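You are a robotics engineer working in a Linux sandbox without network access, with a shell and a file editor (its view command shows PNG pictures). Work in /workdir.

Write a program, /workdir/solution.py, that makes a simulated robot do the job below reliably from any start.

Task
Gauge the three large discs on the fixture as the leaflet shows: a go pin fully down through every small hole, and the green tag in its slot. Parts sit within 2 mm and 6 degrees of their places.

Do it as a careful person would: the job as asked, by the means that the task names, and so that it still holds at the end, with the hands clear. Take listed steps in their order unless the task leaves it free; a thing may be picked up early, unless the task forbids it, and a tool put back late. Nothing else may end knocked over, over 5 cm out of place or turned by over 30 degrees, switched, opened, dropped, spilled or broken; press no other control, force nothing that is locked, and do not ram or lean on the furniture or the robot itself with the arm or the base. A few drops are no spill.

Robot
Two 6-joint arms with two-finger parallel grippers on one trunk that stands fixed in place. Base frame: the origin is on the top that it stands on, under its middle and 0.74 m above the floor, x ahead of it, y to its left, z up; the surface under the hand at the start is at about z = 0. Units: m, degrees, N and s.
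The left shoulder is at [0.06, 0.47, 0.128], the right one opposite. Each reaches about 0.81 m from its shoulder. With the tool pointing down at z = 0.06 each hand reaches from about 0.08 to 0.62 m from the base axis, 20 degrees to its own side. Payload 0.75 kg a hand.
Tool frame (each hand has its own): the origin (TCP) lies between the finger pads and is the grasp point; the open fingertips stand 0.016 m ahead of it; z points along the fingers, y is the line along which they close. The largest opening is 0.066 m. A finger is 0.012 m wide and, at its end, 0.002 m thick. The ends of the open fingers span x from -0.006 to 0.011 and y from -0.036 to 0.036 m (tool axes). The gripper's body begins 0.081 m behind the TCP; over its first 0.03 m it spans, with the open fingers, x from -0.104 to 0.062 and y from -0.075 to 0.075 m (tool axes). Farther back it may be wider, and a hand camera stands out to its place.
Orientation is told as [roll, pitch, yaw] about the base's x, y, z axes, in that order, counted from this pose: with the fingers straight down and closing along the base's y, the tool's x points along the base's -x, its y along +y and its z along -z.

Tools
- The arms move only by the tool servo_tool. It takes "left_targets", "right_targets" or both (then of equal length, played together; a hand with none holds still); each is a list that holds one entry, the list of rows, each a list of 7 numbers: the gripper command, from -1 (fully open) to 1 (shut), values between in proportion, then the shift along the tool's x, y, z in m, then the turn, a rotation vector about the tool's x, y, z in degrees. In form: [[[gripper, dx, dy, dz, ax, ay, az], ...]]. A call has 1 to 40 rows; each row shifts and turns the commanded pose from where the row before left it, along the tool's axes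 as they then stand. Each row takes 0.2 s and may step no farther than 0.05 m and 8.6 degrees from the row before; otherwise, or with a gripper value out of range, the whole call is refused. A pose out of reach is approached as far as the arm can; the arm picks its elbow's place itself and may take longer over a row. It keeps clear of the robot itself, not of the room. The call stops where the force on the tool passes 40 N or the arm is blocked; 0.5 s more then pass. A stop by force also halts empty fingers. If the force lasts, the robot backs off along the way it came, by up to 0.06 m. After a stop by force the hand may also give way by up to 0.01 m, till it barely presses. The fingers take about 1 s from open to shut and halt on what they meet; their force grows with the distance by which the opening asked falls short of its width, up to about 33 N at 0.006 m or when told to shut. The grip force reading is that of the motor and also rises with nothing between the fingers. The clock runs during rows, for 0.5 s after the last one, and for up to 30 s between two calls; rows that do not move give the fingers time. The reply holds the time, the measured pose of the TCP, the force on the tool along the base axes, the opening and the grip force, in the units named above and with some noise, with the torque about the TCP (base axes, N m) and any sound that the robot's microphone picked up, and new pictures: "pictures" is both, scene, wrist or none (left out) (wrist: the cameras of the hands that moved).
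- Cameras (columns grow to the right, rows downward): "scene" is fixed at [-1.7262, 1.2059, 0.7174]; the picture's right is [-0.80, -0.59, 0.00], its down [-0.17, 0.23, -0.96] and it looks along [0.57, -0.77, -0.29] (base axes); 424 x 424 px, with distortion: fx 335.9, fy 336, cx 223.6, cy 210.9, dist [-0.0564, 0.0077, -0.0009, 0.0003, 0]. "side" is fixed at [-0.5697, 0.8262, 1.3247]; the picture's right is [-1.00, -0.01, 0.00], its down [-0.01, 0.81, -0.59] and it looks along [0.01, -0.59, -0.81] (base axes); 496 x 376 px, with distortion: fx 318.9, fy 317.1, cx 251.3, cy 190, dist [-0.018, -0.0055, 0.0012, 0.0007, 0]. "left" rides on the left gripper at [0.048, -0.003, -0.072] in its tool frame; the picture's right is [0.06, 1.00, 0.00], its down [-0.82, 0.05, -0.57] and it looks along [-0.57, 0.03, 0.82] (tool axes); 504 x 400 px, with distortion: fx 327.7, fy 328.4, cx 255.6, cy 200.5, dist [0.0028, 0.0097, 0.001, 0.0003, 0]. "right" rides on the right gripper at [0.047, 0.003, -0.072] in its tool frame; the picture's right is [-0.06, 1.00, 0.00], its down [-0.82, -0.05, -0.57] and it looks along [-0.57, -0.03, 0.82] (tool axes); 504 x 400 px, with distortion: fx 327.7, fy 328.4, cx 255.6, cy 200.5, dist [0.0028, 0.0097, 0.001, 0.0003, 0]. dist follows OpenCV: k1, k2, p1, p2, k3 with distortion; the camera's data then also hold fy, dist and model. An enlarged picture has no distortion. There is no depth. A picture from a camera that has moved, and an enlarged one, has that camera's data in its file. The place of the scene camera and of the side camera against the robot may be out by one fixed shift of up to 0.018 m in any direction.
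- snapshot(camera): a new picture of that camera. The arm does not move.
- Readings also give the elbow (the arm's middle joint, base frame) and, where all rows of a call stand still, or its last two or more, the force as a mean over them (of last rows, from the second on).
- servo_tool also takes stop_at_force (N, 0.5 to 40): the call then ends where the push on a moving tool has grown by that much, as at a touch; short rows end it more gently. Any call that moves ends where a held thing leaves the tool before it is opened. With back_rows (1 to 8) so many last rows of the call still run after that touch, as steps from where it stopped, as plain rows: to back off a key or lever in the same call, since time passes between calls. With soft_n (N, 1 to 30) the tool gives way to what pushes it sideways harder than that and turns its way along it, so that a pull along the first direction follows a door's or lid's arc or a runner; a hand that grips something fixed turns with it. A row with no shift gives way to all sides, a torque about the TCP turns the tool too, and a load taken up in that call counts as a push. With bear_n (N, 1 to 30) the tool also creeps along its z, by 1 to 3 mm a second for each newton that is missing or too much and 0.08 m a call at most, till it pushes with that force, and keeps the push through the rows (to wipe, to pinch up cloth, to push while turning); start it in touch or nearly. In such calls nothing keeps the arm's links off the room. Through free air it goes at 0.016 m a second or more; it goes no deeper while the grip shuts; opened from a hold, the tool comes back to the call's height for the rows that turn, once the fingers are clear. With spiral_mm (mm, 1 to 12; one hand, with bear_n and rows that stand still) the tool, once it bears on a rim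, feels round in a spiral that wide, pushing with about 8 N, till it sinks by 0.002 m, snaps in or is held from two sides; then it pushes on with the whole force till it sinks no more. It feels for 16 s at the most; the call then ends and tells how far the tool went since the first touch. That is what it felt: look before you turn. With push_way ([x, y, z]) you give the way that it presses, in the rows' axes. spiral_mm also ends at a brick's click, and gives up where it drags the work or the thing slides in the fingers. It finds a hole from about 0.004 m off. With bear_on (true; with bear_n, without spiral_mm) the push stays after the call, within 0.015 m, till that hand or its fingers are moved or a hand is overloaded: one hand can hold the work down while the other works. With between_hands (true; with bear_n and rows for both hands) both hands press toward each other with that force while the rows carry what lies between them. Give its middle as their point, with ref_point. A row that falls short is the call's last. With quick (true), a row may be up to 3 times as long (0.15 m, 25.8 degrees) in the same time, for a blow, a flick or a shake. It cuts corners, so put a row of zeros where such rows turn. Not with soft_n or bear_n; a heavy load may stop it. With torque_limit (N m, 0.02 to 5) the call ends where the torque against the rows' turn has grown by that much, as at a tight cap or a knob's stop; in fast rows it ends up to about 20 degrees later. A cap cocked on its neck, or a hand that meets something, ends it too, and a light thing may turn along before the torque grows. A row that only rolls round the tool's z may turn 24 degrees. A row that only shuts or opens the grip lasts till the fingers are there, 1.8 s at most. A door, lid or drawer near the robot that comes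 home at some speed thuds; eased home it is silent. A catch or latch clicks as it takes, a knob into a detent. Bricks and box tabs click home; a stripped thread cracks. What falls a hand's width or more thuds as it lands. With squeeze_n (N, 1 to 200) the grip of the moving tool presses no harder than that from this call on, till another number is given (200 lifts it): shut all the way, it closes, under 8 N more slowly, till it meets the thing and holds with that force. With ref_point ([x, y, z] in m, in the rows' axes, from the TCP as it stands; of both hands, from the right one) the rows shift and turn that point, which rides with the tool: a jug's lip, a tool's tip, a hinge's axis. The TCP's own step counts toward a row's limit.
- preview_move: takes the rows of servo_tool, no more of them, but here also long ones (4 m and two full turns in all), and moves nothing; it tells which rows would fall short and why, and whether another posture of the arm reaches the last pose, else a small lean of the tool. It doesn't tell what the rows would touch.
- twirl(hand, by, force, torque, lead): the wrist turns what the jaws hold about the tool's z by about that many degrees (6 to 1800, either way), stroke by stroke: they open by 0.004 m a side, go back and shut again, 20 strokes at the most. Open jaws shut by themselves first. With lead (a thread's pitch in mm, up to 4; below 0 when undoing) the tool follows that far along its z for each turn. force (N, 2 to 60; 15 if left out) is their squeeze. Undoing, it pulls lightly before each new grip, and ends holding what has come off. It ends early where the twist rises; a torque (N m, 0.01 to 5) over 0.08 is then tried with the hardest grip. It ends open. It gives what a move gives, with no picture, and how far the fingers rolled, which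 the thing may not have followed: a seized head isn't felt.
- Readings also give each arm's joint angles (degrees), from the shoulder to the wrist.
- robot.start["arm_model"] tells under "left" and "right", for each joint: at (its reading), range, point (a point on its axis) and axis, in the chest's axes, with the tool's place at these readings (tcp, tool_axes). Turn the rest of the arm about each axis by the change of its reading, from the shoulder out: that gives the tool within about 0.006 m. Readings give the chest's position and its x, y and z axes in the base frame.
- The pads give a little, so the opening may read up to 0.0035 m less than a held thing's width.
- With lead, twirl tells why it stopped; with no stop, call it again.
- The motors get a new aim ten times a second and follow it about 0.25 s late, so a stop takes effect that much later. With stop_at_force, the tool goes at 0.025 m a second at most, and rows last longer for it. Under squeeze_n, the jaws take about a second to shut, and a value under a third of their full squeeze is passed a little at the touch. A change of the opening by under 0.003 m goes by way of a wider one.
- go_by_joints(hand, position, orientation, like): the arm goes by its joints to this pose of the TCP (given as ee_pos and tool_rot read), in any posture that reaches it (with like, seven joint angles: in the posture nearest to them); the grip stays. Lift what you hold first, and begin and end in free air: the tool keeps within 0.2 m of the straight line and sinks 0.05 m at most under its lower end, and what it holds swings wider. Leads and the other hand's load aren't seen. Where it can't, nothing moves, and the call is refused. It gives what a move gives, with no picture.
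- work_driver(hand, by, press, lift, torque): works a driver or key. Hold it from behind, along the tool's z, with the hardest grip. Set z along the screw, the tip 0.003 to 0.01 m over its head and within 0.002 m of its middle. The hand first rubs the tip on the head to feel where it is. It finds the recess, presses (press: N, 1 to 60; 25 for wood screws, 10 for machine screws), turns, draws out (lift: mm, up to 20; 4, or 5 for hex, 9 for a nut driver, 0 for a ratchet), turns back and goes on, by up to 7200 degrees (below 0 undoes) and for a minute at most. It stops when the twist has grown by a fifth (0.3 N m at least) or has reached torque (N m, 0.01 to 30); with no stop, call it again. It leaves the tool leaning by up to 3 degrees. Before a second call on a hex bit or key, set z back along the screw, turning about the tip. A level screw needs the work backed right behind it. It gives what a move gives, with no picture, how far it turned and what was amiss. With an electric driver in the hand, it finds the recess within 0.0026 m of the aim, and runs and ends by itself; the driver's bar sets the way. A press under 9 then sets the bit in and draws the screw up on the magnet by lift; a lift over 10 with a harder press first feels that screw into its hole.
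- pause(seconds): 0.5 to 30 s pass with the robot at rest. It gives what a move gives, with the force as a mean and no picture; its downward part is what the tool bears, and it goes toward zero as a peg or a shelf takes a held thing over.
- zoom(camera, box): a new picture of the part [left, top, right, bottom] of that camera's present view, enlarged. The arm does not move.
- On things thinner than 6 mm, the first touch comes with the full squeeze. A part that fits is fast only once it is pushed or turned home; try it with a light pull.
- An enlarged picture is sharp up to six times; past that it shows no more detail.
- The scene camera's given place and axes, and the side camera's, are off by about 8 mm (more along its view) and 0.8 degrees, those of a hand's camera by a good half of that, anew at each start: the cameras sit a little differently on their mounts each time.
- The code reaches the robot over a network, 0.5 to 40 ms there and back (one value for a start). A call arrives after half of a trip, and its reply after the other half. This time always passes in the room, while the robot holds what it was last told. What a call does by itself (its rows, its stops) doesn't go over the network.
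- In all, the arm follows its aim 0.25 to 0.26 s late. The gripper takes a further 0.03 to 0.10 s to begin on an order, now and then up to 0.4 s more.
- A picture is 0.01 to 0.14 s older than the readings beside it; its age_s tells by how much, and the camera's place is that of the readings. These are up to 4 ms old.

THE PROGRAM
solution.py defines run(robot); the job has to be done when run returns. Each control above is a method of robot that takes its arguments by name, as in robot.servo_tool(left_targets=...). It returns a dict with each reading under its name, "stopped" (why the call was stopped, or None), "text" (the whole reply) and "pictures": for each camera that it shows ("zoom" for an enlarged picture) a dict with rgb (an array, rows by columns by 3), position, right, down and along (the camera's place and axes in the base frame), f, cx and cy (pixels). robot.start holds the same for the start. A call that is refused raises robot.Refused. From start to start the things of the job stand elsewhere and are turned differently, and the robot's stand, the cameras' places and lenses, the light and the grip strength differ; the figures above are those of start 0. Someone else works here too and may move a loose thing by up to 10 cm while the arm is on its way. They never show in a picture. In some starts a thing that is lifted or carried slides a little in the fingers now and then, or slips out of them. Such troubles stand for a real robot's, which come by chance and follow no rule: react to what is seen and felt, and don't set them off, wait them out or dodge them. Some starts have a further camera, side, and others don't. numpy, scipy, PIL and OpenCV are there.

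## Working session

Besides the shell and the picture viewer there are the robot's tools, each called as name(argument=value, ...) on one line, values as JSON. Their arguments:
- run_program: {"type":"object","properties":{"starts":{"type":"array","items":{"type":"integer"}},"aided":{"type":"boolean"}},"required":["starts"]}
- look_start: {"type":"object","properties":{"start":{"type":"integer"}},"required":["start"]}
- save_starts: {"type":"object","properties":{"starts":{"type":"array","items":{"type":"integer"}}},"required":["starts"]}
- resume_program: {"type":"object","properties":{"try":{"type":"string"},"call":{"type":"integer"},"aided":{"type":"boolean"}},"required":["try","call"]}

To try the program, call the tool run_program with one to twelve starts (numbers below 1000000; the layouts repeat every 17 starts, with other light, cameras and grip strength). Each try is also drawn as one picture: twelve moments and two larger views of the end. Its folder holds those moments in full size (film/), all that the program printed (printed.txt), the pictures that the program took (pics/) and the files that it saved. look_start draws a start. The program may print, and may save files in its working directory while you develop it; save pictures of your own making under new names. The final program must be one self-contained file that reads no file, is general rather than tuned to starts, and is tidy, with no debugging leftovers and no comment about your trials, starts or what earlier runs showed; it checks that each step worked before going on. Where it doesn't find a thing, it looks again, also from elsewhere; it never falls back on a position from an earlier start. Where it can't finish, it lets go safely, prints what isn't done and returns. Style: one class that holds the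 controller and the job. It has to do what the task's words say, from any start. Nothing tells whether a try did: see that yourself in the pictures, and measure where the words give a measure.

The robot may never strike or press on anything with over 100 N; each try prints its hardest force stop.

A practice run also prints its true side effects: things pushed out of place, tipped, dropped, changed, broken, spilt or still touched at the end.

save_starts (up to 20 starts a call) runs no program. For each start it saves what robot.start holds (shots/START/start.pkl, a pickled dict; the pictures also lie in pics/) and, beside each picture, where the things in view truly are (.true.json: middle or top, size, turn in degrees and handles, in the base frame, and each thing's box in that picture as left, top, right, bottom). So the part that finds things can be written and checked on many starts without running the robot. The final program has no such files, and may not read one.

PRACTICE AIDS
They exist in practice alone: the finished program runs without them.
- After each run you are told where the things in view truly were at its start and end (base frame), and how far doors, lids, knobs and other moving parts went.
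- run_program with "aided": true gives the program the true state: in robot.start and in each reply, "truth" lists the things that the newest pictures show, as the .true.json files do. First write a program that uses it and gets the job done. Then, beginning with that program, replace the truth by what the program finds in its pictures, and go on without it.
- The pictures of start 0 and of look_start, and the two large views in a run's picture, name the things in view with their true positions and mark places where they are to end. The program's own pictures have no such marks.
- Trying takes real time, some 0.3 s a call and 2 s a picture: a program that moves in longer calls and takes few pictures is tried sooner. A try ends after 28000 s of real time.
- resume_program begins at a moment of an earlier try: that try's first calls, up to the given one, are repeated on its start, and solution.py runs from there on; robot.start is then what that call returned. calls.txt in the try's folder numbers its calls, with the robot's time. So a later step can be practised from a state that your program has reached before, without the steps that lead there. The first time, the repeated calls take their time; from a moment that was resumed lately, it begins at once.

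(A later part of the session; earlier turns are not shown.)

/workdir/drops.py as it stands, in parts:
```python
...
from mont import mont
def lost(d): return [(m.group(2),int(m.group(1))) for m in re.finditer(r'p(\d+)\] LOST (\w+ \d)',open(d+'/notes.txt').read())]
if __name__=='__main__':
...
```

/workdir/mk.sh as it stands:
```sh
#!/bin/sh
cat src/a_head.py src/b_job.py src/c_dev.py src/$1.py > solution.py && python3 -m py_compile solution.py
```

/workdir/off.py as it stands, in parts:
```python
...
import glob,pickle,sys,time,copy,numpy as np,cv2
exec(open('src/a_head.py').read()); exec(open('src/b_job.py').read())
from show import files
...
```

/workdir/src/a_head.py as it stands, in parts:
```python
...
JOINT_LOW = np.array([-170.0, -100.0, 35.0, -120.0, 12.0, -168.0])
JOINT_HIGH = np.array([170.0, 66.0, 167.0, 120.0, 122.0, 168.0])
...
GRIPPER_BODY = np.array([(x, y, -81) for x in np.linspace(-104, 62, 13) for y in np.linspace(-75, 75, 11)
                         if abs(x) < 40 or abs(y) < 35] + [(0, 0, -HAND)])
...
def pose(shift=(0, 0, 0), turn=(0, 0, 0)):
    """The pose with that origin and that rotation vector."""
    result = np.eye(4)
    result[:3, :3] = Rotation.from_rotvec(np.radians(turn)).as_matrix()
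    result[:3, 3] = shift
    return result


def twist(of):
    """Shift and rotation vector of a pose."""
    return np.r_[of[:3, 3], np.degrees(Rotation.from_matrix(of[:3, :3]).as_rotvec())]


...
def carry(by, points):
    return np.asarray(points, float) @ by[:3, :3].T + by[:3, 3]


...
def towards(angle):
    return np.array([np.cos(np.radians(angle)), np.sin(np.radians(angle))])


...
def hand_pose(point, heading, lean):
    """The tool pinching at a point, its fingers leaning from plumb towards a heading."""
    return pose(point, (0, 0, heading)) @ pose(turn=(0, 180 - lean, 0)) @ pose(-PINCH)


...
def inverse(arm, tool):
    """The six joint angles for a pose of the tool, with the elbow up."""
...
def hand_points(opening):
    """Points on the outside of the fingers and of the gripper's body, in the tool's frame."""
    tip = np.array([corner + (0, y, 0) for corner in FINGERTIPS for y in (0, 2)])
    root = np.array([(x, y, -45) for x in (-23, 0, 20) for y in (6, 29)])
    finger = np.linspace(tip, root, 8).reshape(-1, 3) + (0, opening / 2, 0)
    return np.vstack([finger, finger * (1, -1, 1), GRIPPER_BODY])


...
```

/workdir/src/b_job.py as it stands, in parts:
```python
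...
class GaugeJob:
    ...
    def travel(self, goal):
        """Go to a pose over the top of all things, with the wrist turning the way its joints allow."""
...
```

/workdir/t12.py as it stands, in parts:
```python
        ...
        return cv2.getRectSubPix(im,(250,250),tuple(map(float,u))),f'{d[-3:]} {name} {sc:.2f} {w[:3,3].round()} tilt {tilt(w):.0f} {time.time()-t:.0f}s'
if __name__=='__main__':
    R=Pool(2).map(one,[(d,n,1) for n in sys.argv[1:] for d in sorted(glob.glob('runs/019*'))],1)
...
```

View /workdir/my/a.png

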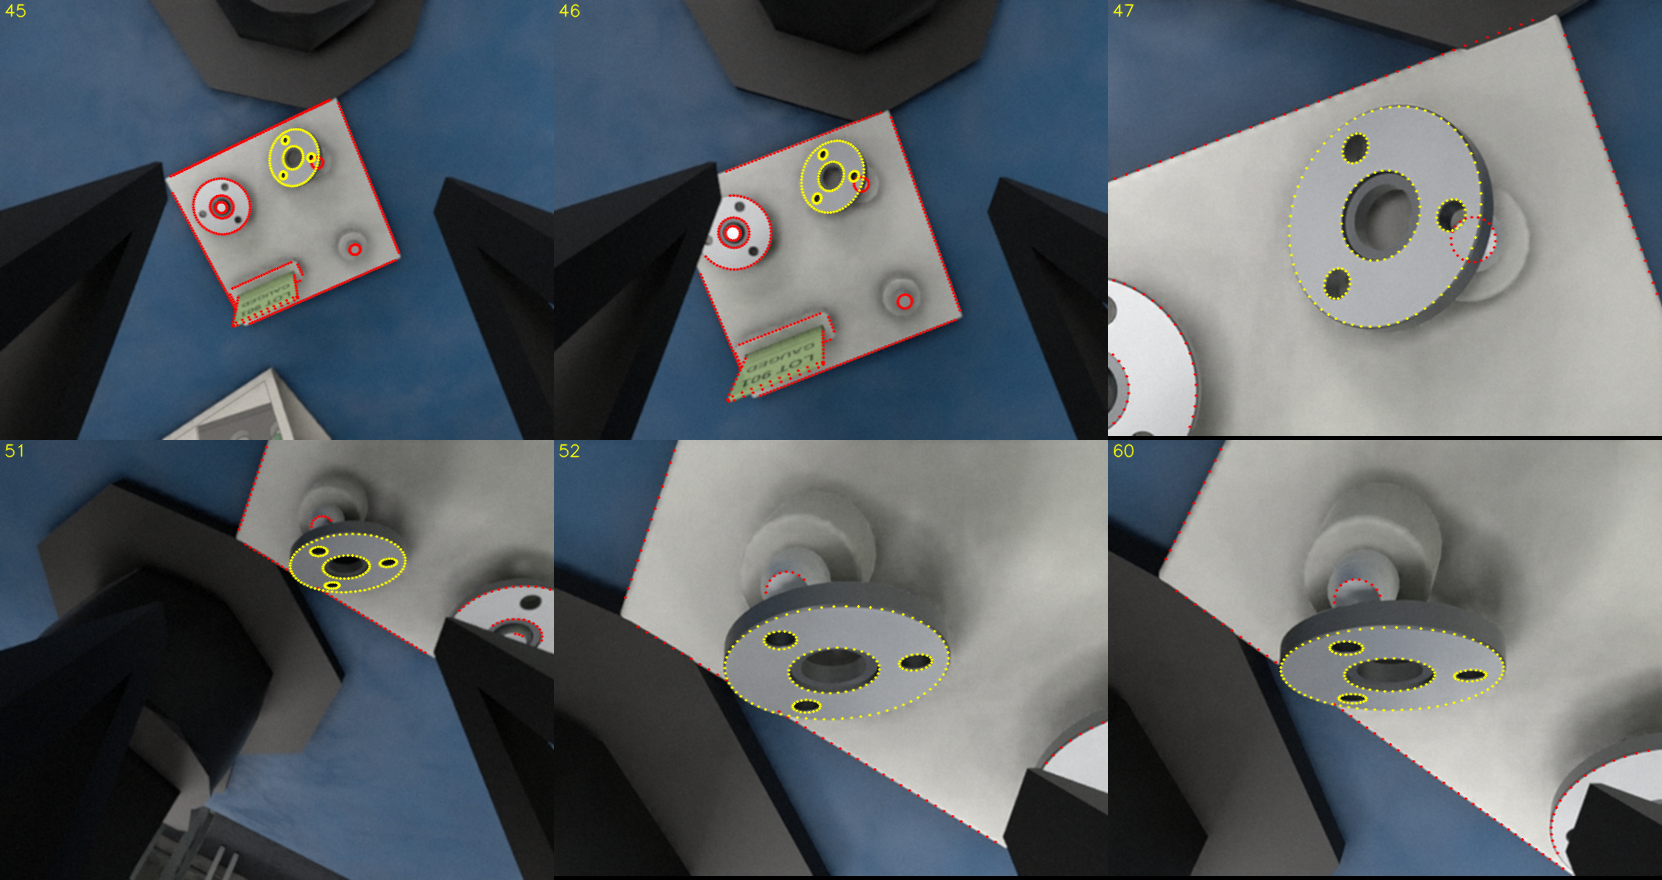

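View /workdir/runs/021_start201/film.png

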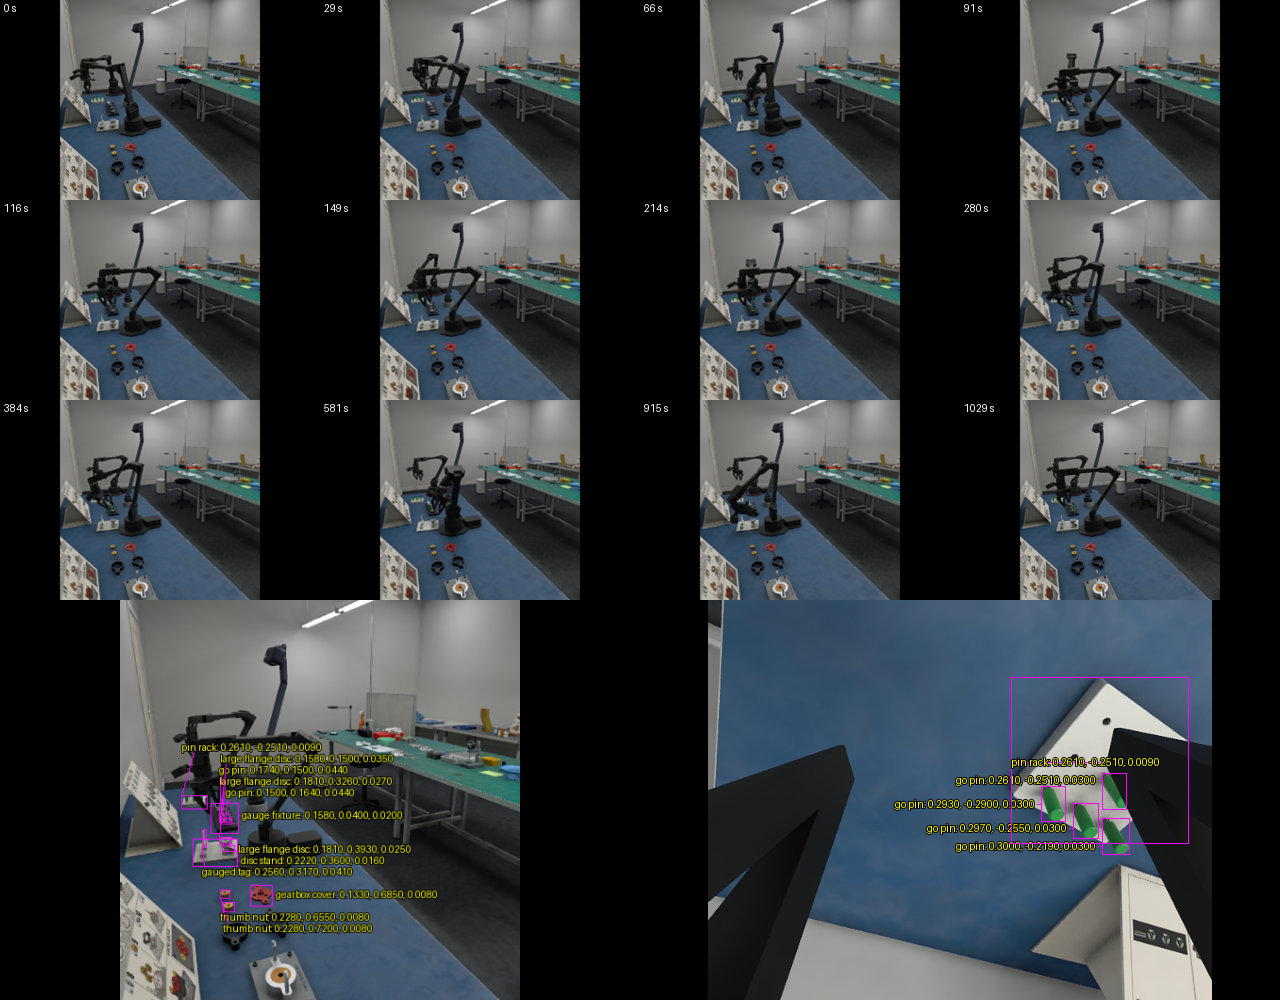

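```bash
cd /workdir && grep -H "SLID" runs/0*/notes.txt | sed -E 's/ +/ /g; s/runs\///; s/\/notes.txt//' | cut -c1-190; echo; grep -H "left the tool" runs/0*/notes.txt | sed -E "s/\[.[a-z].*\] //" | cut -c1-160; grep -h MOUNT runs/021*/notes.txt | awk '{printf "%s ", $6}'
```

```text
011_start23:[214 p61] held pin SLID 51 0.81 0.81 moved [-1.04 -0.48 1.41 0.02 -0.12 0.32] foot [10.78 0.11 42.37] axis [-15.18 -0.42 -55.25] w 10.4
011_start23:[388 p112] held pin SLID 49 0.71 0.71 moved [-5.74 -0.47 2.8 0.12 1.06 0.02] foot [ 6.49 -0.07 43.37] axis [-16.46 0.02 -54.88] w 10.4
011_start23:[396 p114] held pin SLID 44 0.8 0.8 moved [ 4.11 -0.01 -5.43 -0.27 -5.43 0.12] foot [ 7.23 0.09 38.17] axis [-11.2 -0.27 -56.19] w 10.4
011_start23:[598 p168] held tag SLID 118 0.89 0.89 moved [-3.15 0.05 5.74 0.28 -0.05 1.18] foot [ 1.73 -0.37 52.6 ] axis [-24.34 0.5 -51.87] w 1.2
011_start23:[607 p170] held tag SLID 128 0.98 0.98 moved [ 5.73 -0.13 3.59 -1.02 -10.39 -0.46] foot [-0.57 0.33 55.33] axis [-14.58 -0.31 -55.41] w 1.2
013_start12:[131 p39] held pin SLID 20 0.45 0.65 moved [-2.9 0.7 -3.2 -1.3 -0.5 -0.1] foot [-1.1 1. 38.6] w 10.6
013_start12:[389 p113] held pin SLID 36 0.5 0.59 moved [ 4.9 -0.3 4.4 0.6 1.3 -0.1] foot [13.7 -0.3 45.7] w 10.6
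013_start12:[403 p117] held pin SLID 49 0.45 0.59 moved [ 14.6 -6.7 -4.6 2.4 -13.4 -7.8] foot [19.1 -9.6 42.6] w 10.6
013_start12:[406 p119] held pin SLID 61 0.46 0.64 moved [ 4.4 1.1 1.2 -3.4 1.8 4.7] foot [25.3 -5. 43.7] w 10.6
013_start13:[198 p55] held pin SLID 58 0.34 0.98 moved [ 1.9 -0. 4.4 0.6 2.5 -0.2] foot [15.1 -0.2 44. ] w 10.5
013_start13:[449 p117] held tag SLID 88 0.82 0.97 moved [ 2.8 -0.5 -3.1 -1.1 7.2 0.4] foot [19.9 0.1 41.3] w 1.3
013_start14:[164 p46] held disc SLID 248 0.12 0.9 moved [ 2.7 -0. 3.9 0.1 0.3 -1.7] foot [ 4.3 0. 15. ] w 42.8
013_start14:[296 p80] held disc SLID 269 0.33 0.94 moved [ 0.1 0. 7.6 0. -0.3 0.6] foot [ 3.2 0.1 18.7] w 42.8
014_start12:[86 p14] held tag SLID 125 0.77 0.86 moved [ 1.2 0.1 -5.7 -0.2 -3.3 0.4] foot [ 8.7 -0.5 41. ] w 1.3
015_start12:[86 p23] held tag SLID 55 null 67 5 6.74 best 70 3 2.91 moved [-0.1 0. 1.2 -0. -0.1 -0. ] foot [ 6.2 0. 46.6] w 1.3
016_start13:[111 p21] held tag SLID 55 null 35 16 2.19 best 56 11 0.7 moved [-0. 0. 0. -0. -4.4 0. ] foot [ 4.8 0. 46.3] w 1.3
017_start12:[135 p29] held pin SLID 55 null 86 6 5.26 best 88 6 1.02 moved [ 0.4 -0. 1.5 0. 2.4 -0. ] foot [10.4 -0. 42.9] w 10.6
017_start12:[205 p43] held pin SLID 55 null 89 13 3.69 best 91 11 2.05 moved [ 0.3 0. 1.1 0. 4. -0. ] foot [13.1 -0. 43.3] w 10.6
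018_start15:[29 p12] held disc SLID 55 null 41 232 2.05 best 275 6 76.56 moved [-5.8 0. 1.5 -0.2 0.7 0.5] foot [-2. 0.1 12.2] w 42.6
018_start22:[535 p128] held pin SLID 55 null 86 20 7.01 best 94 10 2.77 moved [-0.2 0.1 0.2 -0. 0. 0. ] foot [14.5 0.1 41.7] w 10.5
018_start55:[383 p85] held disc SLID 55 null 258 23 15.74 best 258 23 6.82 moved [ 1.3 -0. 1.5 -0.1 -0.4 -1.1] foot [ 3.6 -0. 13.1] w 42.9
020_start106:[57 p23] held disc SLID 55 null 258 18 14.87 best 260 16 13.51 moved [-1.7 0.2 -0.6 -0.2 0. -2.4] foot [ 1.5 0.2 10. ] w 42.7
020_start106:[384 p103] held pin SLID 55 null 119 15 10.71 best 123 12 5.78 moved [ 1. 0.1 -0.6 -0.2 -4.7 0.2] foot [30.9 0.3 36.5] w 10.4
020_start109:[296 p91] held pin SLID 55 null 79 50 3.23 best 127 3 24.08 moved [-2.5 0. 3.4 -0.3 34. 0.4] foot [35.9 0.4 24.5] w 10.4
021_start202:[288 p71] held pin SLID 55 null 81 18 8.39 best 82 17 0.51 moved [ 0.7 0. 1.8 -0. 0.2 0. ] foot [14.3 0. 40.5] w 10.4
021_start204:[75 p23] held pin SLID 55 null 67 22 6.05 best 80 11 0.15 moved [ 0.6 -0. 3.2 -0. 0.9 0. ] foot [10.5 0. 44.7] w 10.7
021_start204:[271 p63] held pin SLID 55 null 82 13 6.15 best 84 12 0.87 moved [ 0.3 -0. 1.9 0.1 -0.3 -0. ] foot [11.6 -0.1 44.5] w 10.7
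021_start206:[73 p23] held pin SLID 55 null 97 18 3.86 best 104 15 3.39 moved [-0.7 0. 0.9 -0. 5.1 0. ] foot [23.3 0. 38.2] w 10.6
021_start206:[292 p71] held pin SLID 55 null 85 16 11.34 best 86 16 1.52 moved [ 0.6 -0. 2.1 0.3 -0.2 -0.1] foot [15.4 -0.2 41.1] w 10.6
021_start208:[176 p48] held disc SLID 55 null 270 4 3.31 best 272 2 1.42 moved [ 0.3 0. -0.9 0.4 -0.5 -0.7] foot [ 1.9 -0. 11.3] w 43.0
021_start209:[111 p29] held pin SLID 55 null 56 58 3.99 best 126 6 5.25 moved [ 3.7 -0.1 6.3 0.5 3.6 -0.3] foot [25.1 -0.4 42.7] w 10.5
021_start209:[478 p113] held tag SLID 55 null 45 18 7.83 best 54 14 3.87 moved [-1.1 0. -0.1 -0. 6.3 0. ] foot [ 7.2 0. 46.6] w 1.3
021_start209:[536 p127] held tag SLID 55 null 59 10 4.66 best 62 5 2.07 moved [ 1.1 0. 3.1 -0. -1.3 0. ] foot [ 7.4 0. 49.8] w 1.3
021_start21:[331 p82] held disc SLID 55 null 53 226 6.26 best 258 25 14.14 moved [ 2.8 0. 4.2 -0.4 -0.4 -0.6] foot [ 5.2 0. 14.9] w 42.9
021_start55:[190 p48] held disc SLID 55 null 251 20 3.52 best 253 17 1.5 moved [ 0.4 -0. -0.9 0.7 -0.6 -0.5] foot [ 2.4 -0. 10.7] w 42.9

runs/011_start21/notes.txt:[27 p9] STOPPED stopped in row 7 (left hand): the held thing left the tool; the commanded pose is now the measured one
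runs/018_start55/notes.txt:[29 p10] STOPPED stopped in row 8 (left hand): the held thing left the tool; the commanded pose is now the measured one
runs/021_start201/notes.txt:[191 p44] STOPPED stopped in row 8 (left hand): the held thing left the tool; the commanded pose is now the measured one
runs/021_start206/notes.txt:[329 p78] STOPPED stopped in row 8 (left hand): the held thing left the tool; the commanded pose is now the measured one
1.0 0.99 0.98 0.97 1.0 0.98 1.0 0.99 0.99 0.99 0.99 0.99 0.99 0.99 1.0 0.99 1.0 0.98 0.98 1.0 1.0 1.0 0.99 0.98 
```

```bash
cd /workdir && python3 sm.py 021 | grep -v "disc 2 \[[123][0-9][0-9] p.*\(TEXT\|SEARCH\)" | cut -c1-230
```

```text
## runs/021_start200
   tag 1 [499 p115] ease (-0.2 0.9 18.5 F1) (-0.1 0.9 18.3 F3) (0.5 0.2 16.6 F4) (0.6 -0.6 14.2 F5) (1.2 -1.9 13.6 F10)
   shares {'fixture': (0.8, 0.92), 'rack': (0.77, 0.84), 'stand': (0.88, 0.96), 'held': (0.8, 0.92), 'measure': (0.9, 0.96)} landings 75
## runs/021_start201
   disc 2 [191 p44] STOPPED ['put', 'insert', 'travel', 'move', ] stopped in row 8 (left hand): the held thing left the tool; the commanded pose is now the measured one
   shares {'fixture': (0.82, 0.94), 'rack': (0.84, 0.89), 'stand': (0.85, 0.88), 'held': (0.88, 0.94), 'measure': (0.87, 0.96)} landings 30
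## runs/021_start202
   pin 6 [288 p71] held pin SLID 55 null 81 18 8.39 best 82 17 0.51 moved [0.7 0. 1.8 -0. 0.2 0. ] foot [14.3 0. 40.5] w 10.4
   shares {'fixture': (0.81, 0.93), 'rack': (0.71, 0.87), 'stand': (0.9, 0.96), 'held': (0.82, 0.92), 'measure': (0.85, 0.94)} landings 59
## runs/021_start203
   shares {'fixture': (0.72, 0.88), 'rack': (0.74, 0.85), 'stand': (0.83, 0.92), 'held': (0.76, 0.9), 'measure': (0.88, 0.94)} landings 49
## runs/021_start204
   pin 1 [75 p23] held pin SLID 55 null 67 22 6.05 best 80 11 0.15 moved [0.6 -0. 3.2 -0. 0.9 0. ] foot [10.5 0. 44.7] w 10.7
   pin 5 [271 p63] held pin SLID 55 null 82 13 6.15 best 84 12 0.87 moved [0.3 -0. 1.9 0.1 -0.3 -0. ] foot [11.6 -0.1 44.5] w 10.7
   shares {'fixture': (0.82, 0.91), 'rack': (0.77, 0.84), 'stand': (0.9, 0.96), 'held': (0.83, 0.92), 'measure': (0.84, 0.96)} landings 85
## runs/021_start205
   shares {'fixture': (0.83, 0.94), 'rack': (0.78, 0.89), 'stand': (0.87, 0.98), 'held': (0.81, 0.94), 'measure': (0.93, 0.98)} landings 63
## runs/021_start206
   pin 1 [73 p23] held pin SLID 55 null 97 18 3.86 best 104 15 3.39 moved [-0.7 0. 0.9 -0. 5.1 0. ] foot [23.3 0. 38.2] w 10.6
   pin 6 [292 p71] held pin SLID 55 null 85 16 11.34 best 86 16 1.52 moved [0.6 -0. 2.1 0.3 -0.2 -0.1] foot [15.4 -0.2 41.1] w 10.6
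   disc 3 [329 p78] STOPPED ['put', 'insert', 'travel', 'move', ] stopped in row 8 (left hand): the held thing left the tool; the commanded pose is now the measured one
   disc 3 [330 p78] SEARCH disc 3
   disc 3 [374 p91] ease (-0.7 0.8 12.0 F3) (-0.9 0.9 10.6 F2) (0.3 -0.2 9.3 F3) (0.4 -0.7 7.8 F9) (0.7 -1.2 7.9 F8) (0.7 -1.1 7.8 F14)
   tag 1 [532 p128] ease (0.5 -0.5 18.1 F2) (1.1 -0.6 17.0 F3) (1.1 -0.4 14.1 F7) (1.4 -0.9 14.0 F10)
   shares {'fixture': (0.78, 0.94), 'rack': (0.8, 0.87), 'stand': (0.86, 0.94), 'held': (0.83, 0.93), 'measure': (0.88, 0.97)} landings 72
## runs/021_start207
   tag 1 [509 p115] ease (-0.5 0.1 20.4 F0) (-1.2 0.7 19.4 F4) (-0.9 0.7 16.7 F4) (-1.1 0.4 14.3 F5) (-1.1 -1.1 14.3 F6) (-0.5 -1.5 14.0 F13)
   shares {'fixture': (0.78, 0.92), 'rack': (0.8, 0.87), 'stand': (0.88, 0.94), 'held': (0.83, 0.93), 'measure': (0.79, 0.98)} landings 78
## runs/021_start208
   disc 2 [176 p48] held disc SLID 55 null 270 4 3.31 best 272 2 1.42 moved [0.3 0. -0.9 0.4 -0.5 -0.7] foot [1.9 -0. 11.3] w 43.0
   tag 1 [465 p115] ease (0.5 0.1 17.1 F3) (0.2 0.6 14.1 F3) (0.9 -0.2 14.6 F4) (1.2 -0.9 14.2 F9) (1.3 -1.2 14.1 F11)
   shares {'fixture': (0.85, 0.92), 'rack': (0.75, 0.88), 'stand': (0.89, 0.97), 'held': (0.79, 0.94), 'measure': (0.86, 0.98)} landings 40
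## runs/021_start209
   pin 2 [111 p29] held pin SLID 55 null 56 58 3.99 best 126 6 5.25 moved [3.7 -0.1 6.3 0.5 3.6 -0.3] foot [25.1 -0.4 42.7] w 10.5
   tag 1 [478 p113] held tag SLID 55 null 45 18 7.83 best 54 14 3.87 moved [-1.1 0. -0.1 -0. 6.3 0. ] foot [7.2 0. 46.6] w 1.3
   tag 1 [492 p115] ease (-0.9 0.1 18.0 F2) (-0.7 0.3 17.4 F7) (-0.7 0.1 17.4 F7) (-0.5 -0.3 17.5 F6) (-0.3 -0.3 14.0 F7) (0.6 -0.8 13.8 F10)
   tag 1 [510 p119] ease (0.2 0.6 18.4 F2) (-0.5 1.8 16.2 F4) (-0.4 1.4 11.9 F3) (-0.8 1.6 6.8 F3) (-0.7 1.6 3.3 F1) (-0.2 1.1 3.2 F5) (0.1 1.0 3.1 F8) (0.3 0.9 3.0 F9) (0.5 0.8 3.0 F10)
   tag 1 [528 p123] ease (0.5 0.1 16.9 F6) (0.4 -0.0 16.9 F6) (0.7 -0.2 16.8 F9) (0.8 -0.5 16.9 F9)
   tag 1 [536 p127] held tag SLID 55 null 59 10 4.66 best 62 5 2.07 moved [1.1 0. 3.1 -0. -1.3 0. ] foot [7.4 0. 49.8] w 1.3
   shares {'fixture': (0.81, 0.93), 'rack': (0.85, 0.89), 'stand': (0.85, 0.92), 'held': (0.79, 0.92), 'measure': (0.87, 0.98)} landings 73
## runs/021_start21
   disc 3 [331 p82] held disc SLID 55 null 53 226 6.26 best 258 25 14.14 moved [2.8 0. 4.2 -0.4 -0.4 -0.6] foot [5.2 0. 14.9] w 42.9
   shares {'fixture': (0.78, 0.91), 'rack': (0.77, 0.88), 'stand': (0.86, 0.93), 'held': (0.79, 0.9), 'measure': (0.81, 0.94)} landings 54
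## runs/021_start55
   disc 2 [190 p48] held disc SLID 55 null 251 20 3.52 best 253 17 1.5 moved [0.4 -0. -0.9 0.7 -0.6 -0.5] foot [2.4 -0. 10.7] w 42.9
   shares {'fixture': (0.82, 0.92), 'rack': (0.84, 0.89), 'stand': (0.87, 0.92), 'held': (0.75, 0.92), 'measure': (0.86, 0.98)} landings 55
```

```bash
cd /workdir && cat > src/e7.py <<'EOF'


def experiment(self):
    import time
    arm = self.arm; rob = self.robot.robot; rng = np.random.default_rng(0); out = []
    def ask(t):
        step = twist(inv(arm.aim) @ t)
        try:
            r = rob.preview_move(**{arm.name + "_targets": [[np.r_[-1, step[:3] / 1000, step[3:]].tolist()]]})
        except rob.Refused as e:
            r = dict(text="REFUSED " + str(e))
        if len(out) < 3: print({k: v for k, v in r.items() if k != "pictures"})
        out.append((t, r["text"]))
    t0 = time.time()
    self.travel(hand_pose((300, 330, 120), -30, 0))
    while len(out) < 700:
        r = rng.uniform(105, 215); a = -30 + rng.uniform(-25, 25)
        p = np.r_[arm.shoulder[:2] + r * towards(a), rng.uniform(5, 130)]
        t = pose(p, (*(rng.uniform(0, 50) * towards(rng.uniform(0, 360))), 0)) @ hand_pose((0, 0, 0), a + rng.uniform(-150, 150), 0)
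        q = inverse(arm, t)
        if np.all(q > JOINT_LOW) and np.all(q < JOINT_HIGH): ask(t)
    self.travel(hand_pose((200, 130, 120), -70, 0))
    while len(out) < 1100:
        r = rng.uniform(50, 190); a = rng.uniform(-30, 110)
        p = np.r_[r * towards(a), rng.uniform(5, 130)]
        t = pose(p, (*(rng.uniform(0, 50) * towards(rng.uniform(0, 360))), 0)) @ hand_pose((0, 0, 0), -80 + rng.uniform(-150, 150), 0)
        q = inverse(arm, t)
        if np.all(q > JOINT_LOW) and np.all(q < JOINT_HIGH): ask(t)
    pickle.dump(out, open("prev.pkl", "wb")); print(time.time() - t0)
EOF
./mk.sh e7
```

```text
(no output)
```

run_program(starts=[201], aided=true)

```text
start 201: the program ran to its end; ended at 51 s after 1102 calls; force stops 0; side effects: none; picture: runs/022_start201/film.png
truly, at the start (base frame, m): gauged tag middle [0.256, 0.317, 0.041], turned -99.0 degrees; large flange disc middle [0.193, 0.405, 0.027], turned -47.0 degrees; large flange disc middle [0.181, 0.326, 0.027], turned 16.0 degrees; large flange disc middle [0.267, 0.394, 0.027], turned -91.0 degrees; go pin middle [0.3, -0.219, 0.03], turned -95.0 degrees; go pin middle [0.297, -0.254, 0.03], turned -95.0 degrees; go pin middle [0.293, -0.29, 0.03], turned -95.0 degrees; leaflet middle [0.437, 0.062, 0.133], turned -88.0 degrees; pin rack middle [0.261, -0.251, 0.009], turned -95.0 degrees; gauge fixture middle [0.158, 0.04, 0.02], turned -90.0 degrees; disc stand middle [0.222, 0.36, 0.016], turned -99.0 degrees
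truly, at the end (base frame, m): gauged tag middle [0.256, 0.317, 0.041], turned -99.0 degrees; large flange disc middle [0.193, 0.405, 0.027], turned -47.0 degrees; large flange disc middle [0.181, 0.326, 0.027], turned 16.0 degrees; large flange disc middle [0.267, 0.394, 0.027], turned -91.0 degrees; go pin middle [0.3, -0.219, 0.03], turned -95.0 degrees; go pin middle [0.297, -0.254, 0.03], turned -95.0 degrees; go pin middle [0.293, -0.29, 0.03], turned -95.0 degrees; gauge fixture middle [0.158, 0.04, 0.02], turned -90.0 degrees; pin rack middle [0.261, -0.251, 0.009], turned -95.0 degrees; leaflet middle [0.437, 0.062, 0.133], turned -88.0 degrees; disc stand middle [0.222, 0.36, 0.016], turned -99.0 degrees
0.655, 0.008], 'size': [0.026, 0.026, 0.016], 'yaw': -90.0, 'tilt': 0, 'foot_top_z': [0.0, 0.016]}, {'name': 'gearbox cover', 'centre': [0.133, 0.685, 0.008], 'size': [0.104, 0.06, 0.016], 'yaw': -86.0, 'tilt': 0, 'foot_top_z': [0.0, 0.016]}, {'name': 'thumb nut', 'centre': [0.228, 0.72, 0.008], 'size': [0.026, 0.026, 0.016], 'yaw': -90.0, 'tilt': 0, 'foot_top_z': [0.0, 0.016]}]}
{'stopped': None, 'text': 'every row is in reach', 'every row is in reach': '', 'truth': [{'name': 'gauged tag', 'centre': [0.256, 0.317, 0.041], 'size': [0.05, 0.002, 0.056], 'yaw': -99.0, 'tilt': 0, 'foot_top_z': [0.013, 0.069]}, {'name': 'large flange disc', 'centre': [0.193, 0.405, 0.027], 'size': [0.044, 0.044, 0.005], 'yaw': -47.0, 'tilt': 0, 'foot_top_z': [0.024, 0.029]}, {'name': 'large flange disc', 'centre': [0.181, 0.326, 0.027], 'size': [0.044, 0.044, 0.005], 'yaw': 16.0, 'tilt': 0, 'foot_top_z': [0.024, 0.029]}, {'name': 'large flange disc', 'centre': [0.267, 0.394, 0.027], 'size': [0.044, 0.044, 0.005], 'yaw': -91.0, 'tilt': 0, 'foot_top_z': [0.024, 0.029]}, {'name':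 'go pin', 'centre': [0.3, -0.219, 0.03], 'size': [0.012, 0.012, 0.05], 'yaw': -95.0, 'tilt': 0, 'foot_top_z': [0.005, 0.055]}, {'name': 'go pin', 'centre': [0.297, -0.254, 0.03], 'size': [0.012, 0.012, 0.05], 'yaw': -95.0, 'tilt': 0, 'foot_top_z': [0.005, 0.055]}, {'name': 'go pin', 'centre': [0.293, -0.29, 0.03], 'size': [0.012, 0.012, 0.05], 'yaw': -95.0, 'tilt': 0, 'foot_top_z': [0.005, 0.055]}, {'name': 'disc stand', 'centre': [0.222, 0.36, 0.016], 'size': [0.15, 0.145, 0.031], 'yaw': -99.0, 'tilt': 0, 'foot_top_z': [0.0, 0.031]}, {'name': 'pin rack', 'centre': [0.261, -0.251, 0.009], 'size': [0.115, 0.115, 0.017], 'yaw': -95.0, 'tilt': 0, 'foot_top_z': [0.0, 0.017]}, {'name': 'leaflet', 'centre': [0.437, 0.062, 0.133], 'size': [0.42, 0.193, 0.265], 'yaw': -88.0, 'tilt': 0, 'foot_top_z': [0.0, 0.265]}, {'name': 'gauge fixture', 'centre': [0.158, 0.04, 0.02], 'size': [0.3, 0.084, 0.04], 'yaw': -90.0, 'tilt': 0, 'foot_top_z': [0.0, 0.04]}, {'name': 'thumb nut', 'centre': [0.228, 0.655, 0.008], 'size': [0.026, 0.026, 0.016], 'yaw': -90.0, 'tilt': 0, 'foot_top_z': [0.0, 0.016]}, {'name': 'gearbox cover', 'centre': [0.133, 0.685, 0.008], 'size': [0.104, 0.06, 0.016], 'yaw': -86.0, 'tilt': 0, 'foot_top_z': [0.0, 0.016]}, {'name': 'thumb nut', 'centre': [0.228, 0.72, 0.008], 'size': [0.026, 0.026, 0.016], 'yaw': -90.0, 'tilt': 0, 'foot_top_z': [0.0, 0.016]}]}
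200.54029035568237
calls 2 pictures 0 time 34.5
```

```bash
cd /workdir && cat > t15.py <<'EOF'
import pickle,re,collections,numpy as np
exec(open('src/a_head.py').read()+open('src/b_job.py').read())
out=pickle.load(open('runs/022_start201/prev.pkl','rb'))
if __name__=='__main__':
  for sl in (slice(0,700),slice(700,None)):
    c=collections.Counter(re.sub(r'[\d.]+','#',t)[:150] for _,t in out[sl])
    for k,v in c.most_common(8): print(v,k)
  print([t for _,t in out if 'body' in t][:2])
EOF
python3 t15.py
```

```text
501 every row is in reach
194 left hand would fall short: row # (row #: the arm would meet the robot's body; short by # m and # degrees; no clear posture reaches the last pose from
2 left hand would fall short: row # (row #: joint # at its end (# is at the shoulder); short by # m and # degrees; another posture of the arm reaches th
2 left hand would fall short: row # (row #: joint # at its end (# is at the shoulder); short by # m and # degrees; no clear posture reaches the last pos
1 left hand would fall short: row # (row #: the arm can't take that pose from this posture; short by # m and # degrees; no clear posture reaches the las
283 every row is in reach
105 left hand would fall short: row # (row #: the arm would meet the robot's body; short by # m and # degrees; no clear posture reaches the last pose from
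10 left hand would fall short: row # (row #: the arm would meet the robot's body; short by # m and # degrees; another posture of the arm reaches the last
2 left hand would fall short: row # (row #: joint # at its end (# is at the shoulder); short by # m and # degrees; another posture of the arm reaches th
["left hand would fall short: row 1 (row 1: the arm would meet the robot's body; short by 0.008 m and 6.0 degrees; no clear posture reaches the last pose from here; it does with the tool turned by [2.0, 15.0, 0.0] degrees about the base axes)", "left hand would fall short: row 1 (row 1: the arm would meet the robot's body; short by 0.009 m and 9.0 degrees; no clear posture reaches the last pose from here; it does with the tool turned by [10.0, 1.0, 11.0] degrees about the base axes)"]
```

```bash
cd /workdir && cat > t16.py <<'EOF'
from t15 import *
from scipy.optimize import minimize
np.set_printoptions(suppress=True,precision=1,linewidth=200)
sh=np.array([60,470,128.])
def data(sl):
    d=[(t,'body' in x) for t,x in out[sl] if 'every' in x or ('body' in x and 'another' not in x)]
    return np.array([a for a,_ in d]),np.array([b for _,b in d])
T,y=data(slice(0,700))
def cur(T):
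    P=np.array([(0, 33, -50), (0, -33, -50), (-33, 0, -50)]); w=np.einsum('nij,kj->nki',T[:,:3,:3],P)+T[:,None,:3,3]-sh-(0,0,30)
    w[...,2]=np.maximum(w[...,2],0); return norm(w,axis=2).min(1)-134
c=cur(T); print('current: wrong',((c<0)!=y).sum(),'blocked but c>0',np.sort(c[y])[-10:],'free but c<0',np.sort(c[~y])[:10])
def dist(p,T):
    lo,hi=p[:2]; S=p[2:].reshape(-1,4); S=np.vstack([S,S*(1,-1,1,1)])
    w=np.einsum('nij,kj->nki',T[:,:3,:3],S[:,:3])+T[:,None,:3,3]-(60,470,0)
    w[...,2]-=np.clip(w[...,2],lo,max(hi,lo)); return (norm(w,axis=2)-S[:,3]).min(1)
rng=np.random.default_rng(0)
for k in (1,2,3):
    best=None
    for it in range(12):
        p=np.r_[20,110,np.c_[rng.normal(0,30,k),rng.uniform(0,40,k),rng.uniform(-120,0,k),[130]*k].ravel()]
        for s in (6,2,1):
            r=minimize(lambda p:np.logaddexp(0,np.where(y,1,-1)*dist(p,T)/s).sum(),p,method='BFGS',options=dict(maxiter=150)); p=r.x
        if best is None or r.fun<best.fun: best=r
    c=dist(best.x,T); print(k,round(best.fun,1),'wrong',((c<0)!=y).sum(),best.x,np.sort(c[y])[-4:],np.sort(c[~y])[:4])
T,y=data(slice(700,None))
c=np.array([norm(carry(t,GRIPPER_BODY)[:,:2],axis=1).min()-35 for t in T]); print('pole current: wrong',((c<0)!=y).sum(),np.sort(c[y])[-10:],np.sort(c[~y])[:10])
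def dist(p,T):
    S=p[4:].reshape(-1,4); S=np.vstack([S,S*(1,-1,1,1)])
    w=np.einsum('nij,kj->nki',T[:,:3,:3],S[:,:3])+T[:,None,:3,3]-(p[0],0,0)
    a=norm(w-(0,0,p[2]),axis=2)-p[3]
    w[...,0]-=p[1]/100*w[...,2]; return (np.minimum(a,norm(w[...,:2],axis=2))-S[:,3]).min(1)
for k in (1,2,3):
    best=None
    for it in range(12):
        p=np.r_[0,0,20,30,np.c_[rng.normal(0,30,k),rng.uniform(0,40,k),rng.uniform(-120,0,k),[70]*k].ravel()]
        for s in (6,2,1):
            r=minimize(lambda p:np.logaddexp(0,np.where(y,1,-1)*dist(p,T)/s).sum(),p,method='BFGS',options=dict(maxiter=150)); p=r.x
        if best is None or r.fun<best.fun: best=r
    c=dist(best.x,T); print(k,round(best.fun,1),'wrong',((c<0)!=y).sum(),best.x,np.sort(c[y])[-4:],np.sort(c[~y])[:4])
EOF
OMP_NUM_THREADS=1 python3 t16.py
```

```text
current: wrong 147 blocked but c>0 [12.6 12.9 14.7 14.9 16.  16.6 17.1 17.7 22.7 35.4] free but c<0 [-65.1 -63.8 -58.7 -58.5 -54.5 -53.6 -52.7 -52.6 -51.4 -51.2]
1 246.8 wrong 45 [ 12.2  11.8   0.6  28.4 -38.1 160.8] [11.6 15.5 16.4 17.1] [-13.9 -12.6 -10.2  -9.8]
2 170.1 wrong 41 [ 14.1  10.2   2.3  34.4  -9.5 136.4  -0.8  25.9 -85.  176.4] [ 6.8  8.2 10.2 14.5] [-13.4  -8.3  -7.5  -6.6]
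3 170.1 wrong 41 [  14.2   11.3    2.4   34.4   -9.3  136.2   -3.1   11.1 -105.3   79.1   -0.8   26.2  -84.9  176.2] [ 6.8  8.2 10.1 14.5] [-13.5  -8.2  -7.4  -6.6]
pole current: wrong 73 [-10.1 -10.   -9.7  -8.6  -7.3  -6.2  -5.3  -3.7  -3.6   0.8] [-32.9 -32.5 -31.  -30.8 -30.5 -30.2 -30.1 -30.1 -30.  -29.8]
1 168.6 wrong 29 [-21.8  -0.2  78.2  37.4 -18.9  -0.  -81.3  81.8] [10.7 11.7 13.1 15.7] [-14.1 -13.2 -11.  -10.2]
2 72.7 wrong 20 [ -24.1   -5.5   76.5   34.5   -6.1  -13.2  -59.7   69.   -78.4   -0.  -151.3   60.5] [ 2.9  5.8  8.9 11.9] [-11.1  -5.   -3.3  -2.9]
3 3.9 wrong 0 [ -12.1   -7.4   52.8   50.4  -91.9   -0.  -122.7   43.5   -3.5  -28.9  -12.9   25.5   -0.9   21.2 -100.3   56.5] [-1.5 -1.3 -1.3 -0.1] [0.3 1.2 1.3 1.6]
```

```bash
cd /workdir && cat > t17.py <<'EOF'
from t15 import *
from scipy.optimize import minimize
np.set_printoptions(suppress=True,precision=1,linewidth=200)
def data(sl):
    d=[(t,'body' in x) for t,x in out[sl] if 'every' in x or ('body' in x and 'another' not in x)]
    return np.array([a for a,_ in d]),np.array([b for _,b in d])
T,y=data(slice(0,700))
H=hand_points(66.)
def world(T,P): return np.einsum('nij,kj->nki',T[:,:3,:3],P)+T[:,None,:3,3]
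W=world(T,H)-(60,470,0)
def box(p,W): 
    d=np.abs(W)-p[:3]; return (norm(np.maximum(d,0),axis=2)+np.minimum(d.max(2),0)).min(1)-p[3]
def cyl(p,W):
    d=np.stack([norm(W[...,:2],axis=2)-p[0],W[...,2]-p[2]],-1); return (norm(np.maximum(d,0),axis=2)+np.minimum(d.max(2),0)).min(1)-p[3]
def hard(p,W): return (np.abs(W)-p[:3]).max(2).min(1)
for f in (box,cyl,hard):
  for p in ([90,90,60,10.],[70,70,40,30.]):
    for s in (6,2,1):
        r=minimize(lambda p:np.logaddexp(0,np.where(y,1,-1)*f(p,W)/s).sum(),p,method='Nelder-Mead'); p=r.x
    c=f(p,W); print(f.__name__,round(r.fun,1),'wrong',((c<0)!=y).sum(),p,np.sort(c[y])[-4:],np.sort(c[~y])[:4])
rng=np.random.default_rng(0)
def dist(p,T):
    S=p[3:].reshape(-1,4); S=np.vstack([S,S*(1,-1,1,1)])
    d=np.abs(world(T,S[:,:3])-(60,470,0))-p[:3]; return (norm(np.maximum(d,0),axis=2)+np.minimum(d.max(2),0)-S[:,3]).min(1)
for k in (2,3,4):
    best=None
    for it in range(8):
        p=np.r_[90,90,60,np.c_[rng.normal(0,30,k),rng.uniform(0,40,k),rng.uniform(-120,0,k),[35]*k].ravel()]
        for s in (6,2,1):
            r=minimize(lambda p:np.logaddexp(0,np.where(y,1,-1)*dist(p,T)/s).sum(),p,method='BFGS',options=dict(maxiter=150)); p=r.x
        if best is None or r.fun<best.fun: best=r
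    c=dist(best.x,T); print(k,round(best.fun,1),'wrong',((c<0)!=y).sum(),best.x,np.sort(c[y])[-4:],np.sort(c[~y])[:4])
EOF
OMP_NUM_THREADS=1 python3 t17.py
```

```text
box 188.6 wrong 39 [56.1 38.4 51.5 50.9] [ 7.7 11.8 24.6 25.8] [-10.4 -10.2  -5.7  -5.3]
box 188.6 wrong 39 [56.1 38.4 51.5 50.9] [ 7.7 11.8 24.6 25.8] [-10.4 -10.2  -5.7  -5.3]
cyl 104.1 wrong 25 [119.    7.5  95.   -9.5] [ 6.3 14.2 14.9 15.6] [-7.5 -5.1 -1.7 -1.3]
cyl 104.1 wrong 25 [119.   22.9  95.   -9.5] [ 6.3 14.2 14.9 15.6] [-7.5 -5.1 -1.7 -1.3]
hard 220.5 wrong 46 [101.8  81.3  83.9   9.2] [12.1 15.8 16.6 17.3] [-10.2  -8.8  -6.4  -6. ]
hard 220.5 wrong 46 [101.8  81.3  83.9  11.9] [12.1 15.8 16.6 17.3] [-10.2  -8.8  -6.4  -6. ]
2 118.2 wrong 31 [ 49.5  34.9  50.9   2.   29.6 -71.9 103.9  -1.7  33.9  -9.8  73.6] [ 4.8  8.3 12.8 20. ] [-8.2 -7.1 -4.6 -4. ]
3 114.1 wrong 31 [ 48.7  35.   50.4 100.1   6.6 -62.8  21.5  -1.8  33.9  -9.6  74.1   1.8  31.4 -69.6 102.5] [ 5.2  7.9 13.  20. ] [-8.3 -6.4 -4.7 -4.3]
4 110.1 wrong 29 [  48.4   35.1   50.8    2.5   34.8  -57.    95.6   -1.9   33.7  -10.2   74.5    0.    54.   -33.9   26.2   -2.4    0.1 -112.1  125.3] [ 5.2  7.7 11.6 17.6] [-8.4 -6.6 -4.9 -4.4]
```

```bash
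cd /workdir && cat > t18.py <<'EOF'
from t15 import *
from scipy.optimize import minimize
np.set_printoptions(suppress=True,precision=1,linewidth=200)
def data(sl):
    d=[(t,'body' in x) for t,x in out[sl] if 'every' in x or ('body' in x and 'another' not in x)]
    return np.array([a for a,_ in d]),np.array([b for _,b in d])
H=hand_points(66.)
def world(T,P): return np.einsum('nij,kj->nki',T[:,:3,:3],P)+T[:,None,:3,3]
def fit(f,p,W,y,T):
    for s in (6,2,1,1):
        r=minimize(lambda p:np.logaddexp(0,np.where(y,1,-1)*f(p,W).min(1)/s).sum(),p,method='Nelder-Mead'); p=r.x
    c=f(p,W).min(1); print(round(r.fun,1),'wrong',((c<0)!=y).sum(),p,np.sort(c[y])[-6:],np.sort(c[~y])[:6])
    for i in np.argsort(-np.abs(c)*((c<0)!=y))[:8]:
        k=f(p,W)[i].argmin(); print('  ',y[i],round(c[i],1),H[k],W[i,k],T[i,:3,2].round(2)*10,T[i,:3,0].round(2)*10)
T,y=data(slice(0,700)); W=world(T,H)-(60,470,0)
def two(p,W):
    r=norm(W[...,:2],axis=2); return np.minimum(np.maximum(r-p[0],W[...,2]-p[1]),np.maximum(r-p[2],W[...,2]-p[3]))
fit(two,[110,85,60,170.],W,y,T)
T,y=data(slice(700,None)); W=world(T,H)
def pole(p,W):
    r=norm(W[...,:2]-(p[0],0),axis=2); return np.minimum(np.maximum(norm(W[...,:2]-(p[4],0),axis=2)-p[1],W[...,2]-p[2]),r-p[3])
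fit(pole,[-20,70,70,30.,-10],W,y,T)
fit(lambda p,W:norm(W[...,:2]-(p[0],0),axis=2)-p[1],[-20,40.],W,y,T)
EOF
OMP_NUM_THREADS=1 python3 t18.py
```

```text
50.3 wrong 20 [109.2  84.1  43.9 150.1] [0.7 1.  1.3 2.  3.7 4. ] [-7.1 -3.7 -3.1 -1.3 -1.  -0.8]
   False -7.1 [  8.5 -35.   16. ] [ 65.3 -78.4  13. ] [-3.1  5.  -8.1] [-2.9  7.6  5.9]
   True 4.0 [ -1.5 -35.   16. ] [ 89.6 -69.1  59.7] [-6.4  0.8 -7.7] [ 7.7 -0.  -6.4]
   False -3.7 [ 20.5 -75.  -81. ] [ 47.4 -90.4  80.4] [ 4.8 -0.5 -8.8] [3.3 9.3 1.3]
   True 3.7 [ 18.4  58.1 -36.3] [104.2 -43.2  57.2] [-4.6 -1.5 -8.7] [-8.8 -0.8  4.8]
   False -3.1 [-104.  -30.  -81.] [ 12.7 -38.8 142.2] [ 2.9 -2.6 -9.2] [9.6 0.5 2.8]
   True 2.0 [ 20. -62. -45.] [ 55.1 -96.5  62.7] [ 0.5 -1.2 -9.9] [ 2.5  9.6 -1. ]
   False -1.3 [10.1 38.9  7.3] [107.1  12.4  82. ] [-1.3  2.4 -9.6] [-9.8 -1.6  1. ]
   True 1.3 [-10.7 -46.6 -10.1] [102.3 -27.9  85.4] [  0.8  -0.1 -10. ] [6.3 7.7 0.4]
109.0 wrong 19 [-21.2  46.6  79.7  15.4 -13.2] [ 4.1  8.2  8.8 10.6 12.8 20.1] [-11.6 -10.8  -2.1  -1.7  -1.3  -1.2]
   True 20.1 [   0.     0.  -199.7] [  4.3  24.6 162.9] [ 2.   7.3 -6.5] [ 9.8 -1.9  0.9]
   True 12.8 [-104.    0.  -81.] [ -5.7  23.5 116.1] [ -0.2   0.  -10. ] [ 6.6  7.5 -0.1]
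   False -11.6 [ 34.3 -60.  -81. ] [-22.8   3.4 223.5] [ 2.7 -1.5 -9.5] [-8.6 -4.8 -1.7]
   False -10.8 [  6.7  75.  -81. ] [-16.6  -0.4 219.8] [-0.4  1.2 -9.9] [-4.8 -8.7 -0.8]
   True 10.6 [-104.  -30.  -81.] [  4.   -6.4 174.9] [-5.4  2.3 -8.1] [ 8.3  2.9 -4.7]
   True 8.8 [-104.  -30.  -81.] [-13.3  22.8  92.6] [ 2.7 -0.4 -9.6] [4.  9.1 0.7]
   True 8.2 [ 62.   0. -81.] [-3.9 16.  93.3] [ 2.5  1.1 -9.6] [-7.8 -5.6 -2.7]
   True 4.1 [ 62. -30. -81.] [ -5.4 -11.4  93.2] [ 2.7 -1.9 -9.5] [-8.7  3.7 -3.2]
364.7 wrong 45 [-12.   17.5] [19.4 19.5 21.2 21.4 22.  25. ] [-12.9 -12.5 -11.7  -9.8  -9.6  -9.4]
   True 25.0 [-104.   30.  -81.] [28.5 12.9 63.2] [ 5.6  2.9 -7.8] [ 8.3 -2.5  5. ]
   True 22.0 [ 62.  15. -81.] [ 17.9  25.8 159.8] [-5.7 -0.4 -8.2] [-4.7 -8.1  3.6]
   True 21.4 [ 20.5  75.  -81. ] [14.6 28.4 73.2] [ 6.9  3.1 -6.6] [ 5.8 -7.7  2.5]
   True 21.2 [10.1 38.9  7.3] [ 5.9 34.3 46.1] [-4.1 -2.4 -8.8] [ 8.4 -4.7 -2.6]
   True 19.5 [ 34.3 -75.  -81. ] [14.3 26.  87.6] [-5.9  4.7 -6.5] [-5.8  3.2  7.5]
   True 19.4 [-104.   15.  -81.] [24.9  1.3 55.9] [ 5.9  0.4 -8.1] [8.1 0.8 5.9]
   True 14.3 [-104.   30.  -81.] [ 17.9 -10.6  42.7] [ 4.5  1.  -8.9] [ 8.5 -3.5  3.9]
   False -12.9 [  6.7  75.  -81. ] [-16.6  -0.4 219.8] [-0.4  1.2 -9.9] [-4.8 -8.7 -0.8]
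```

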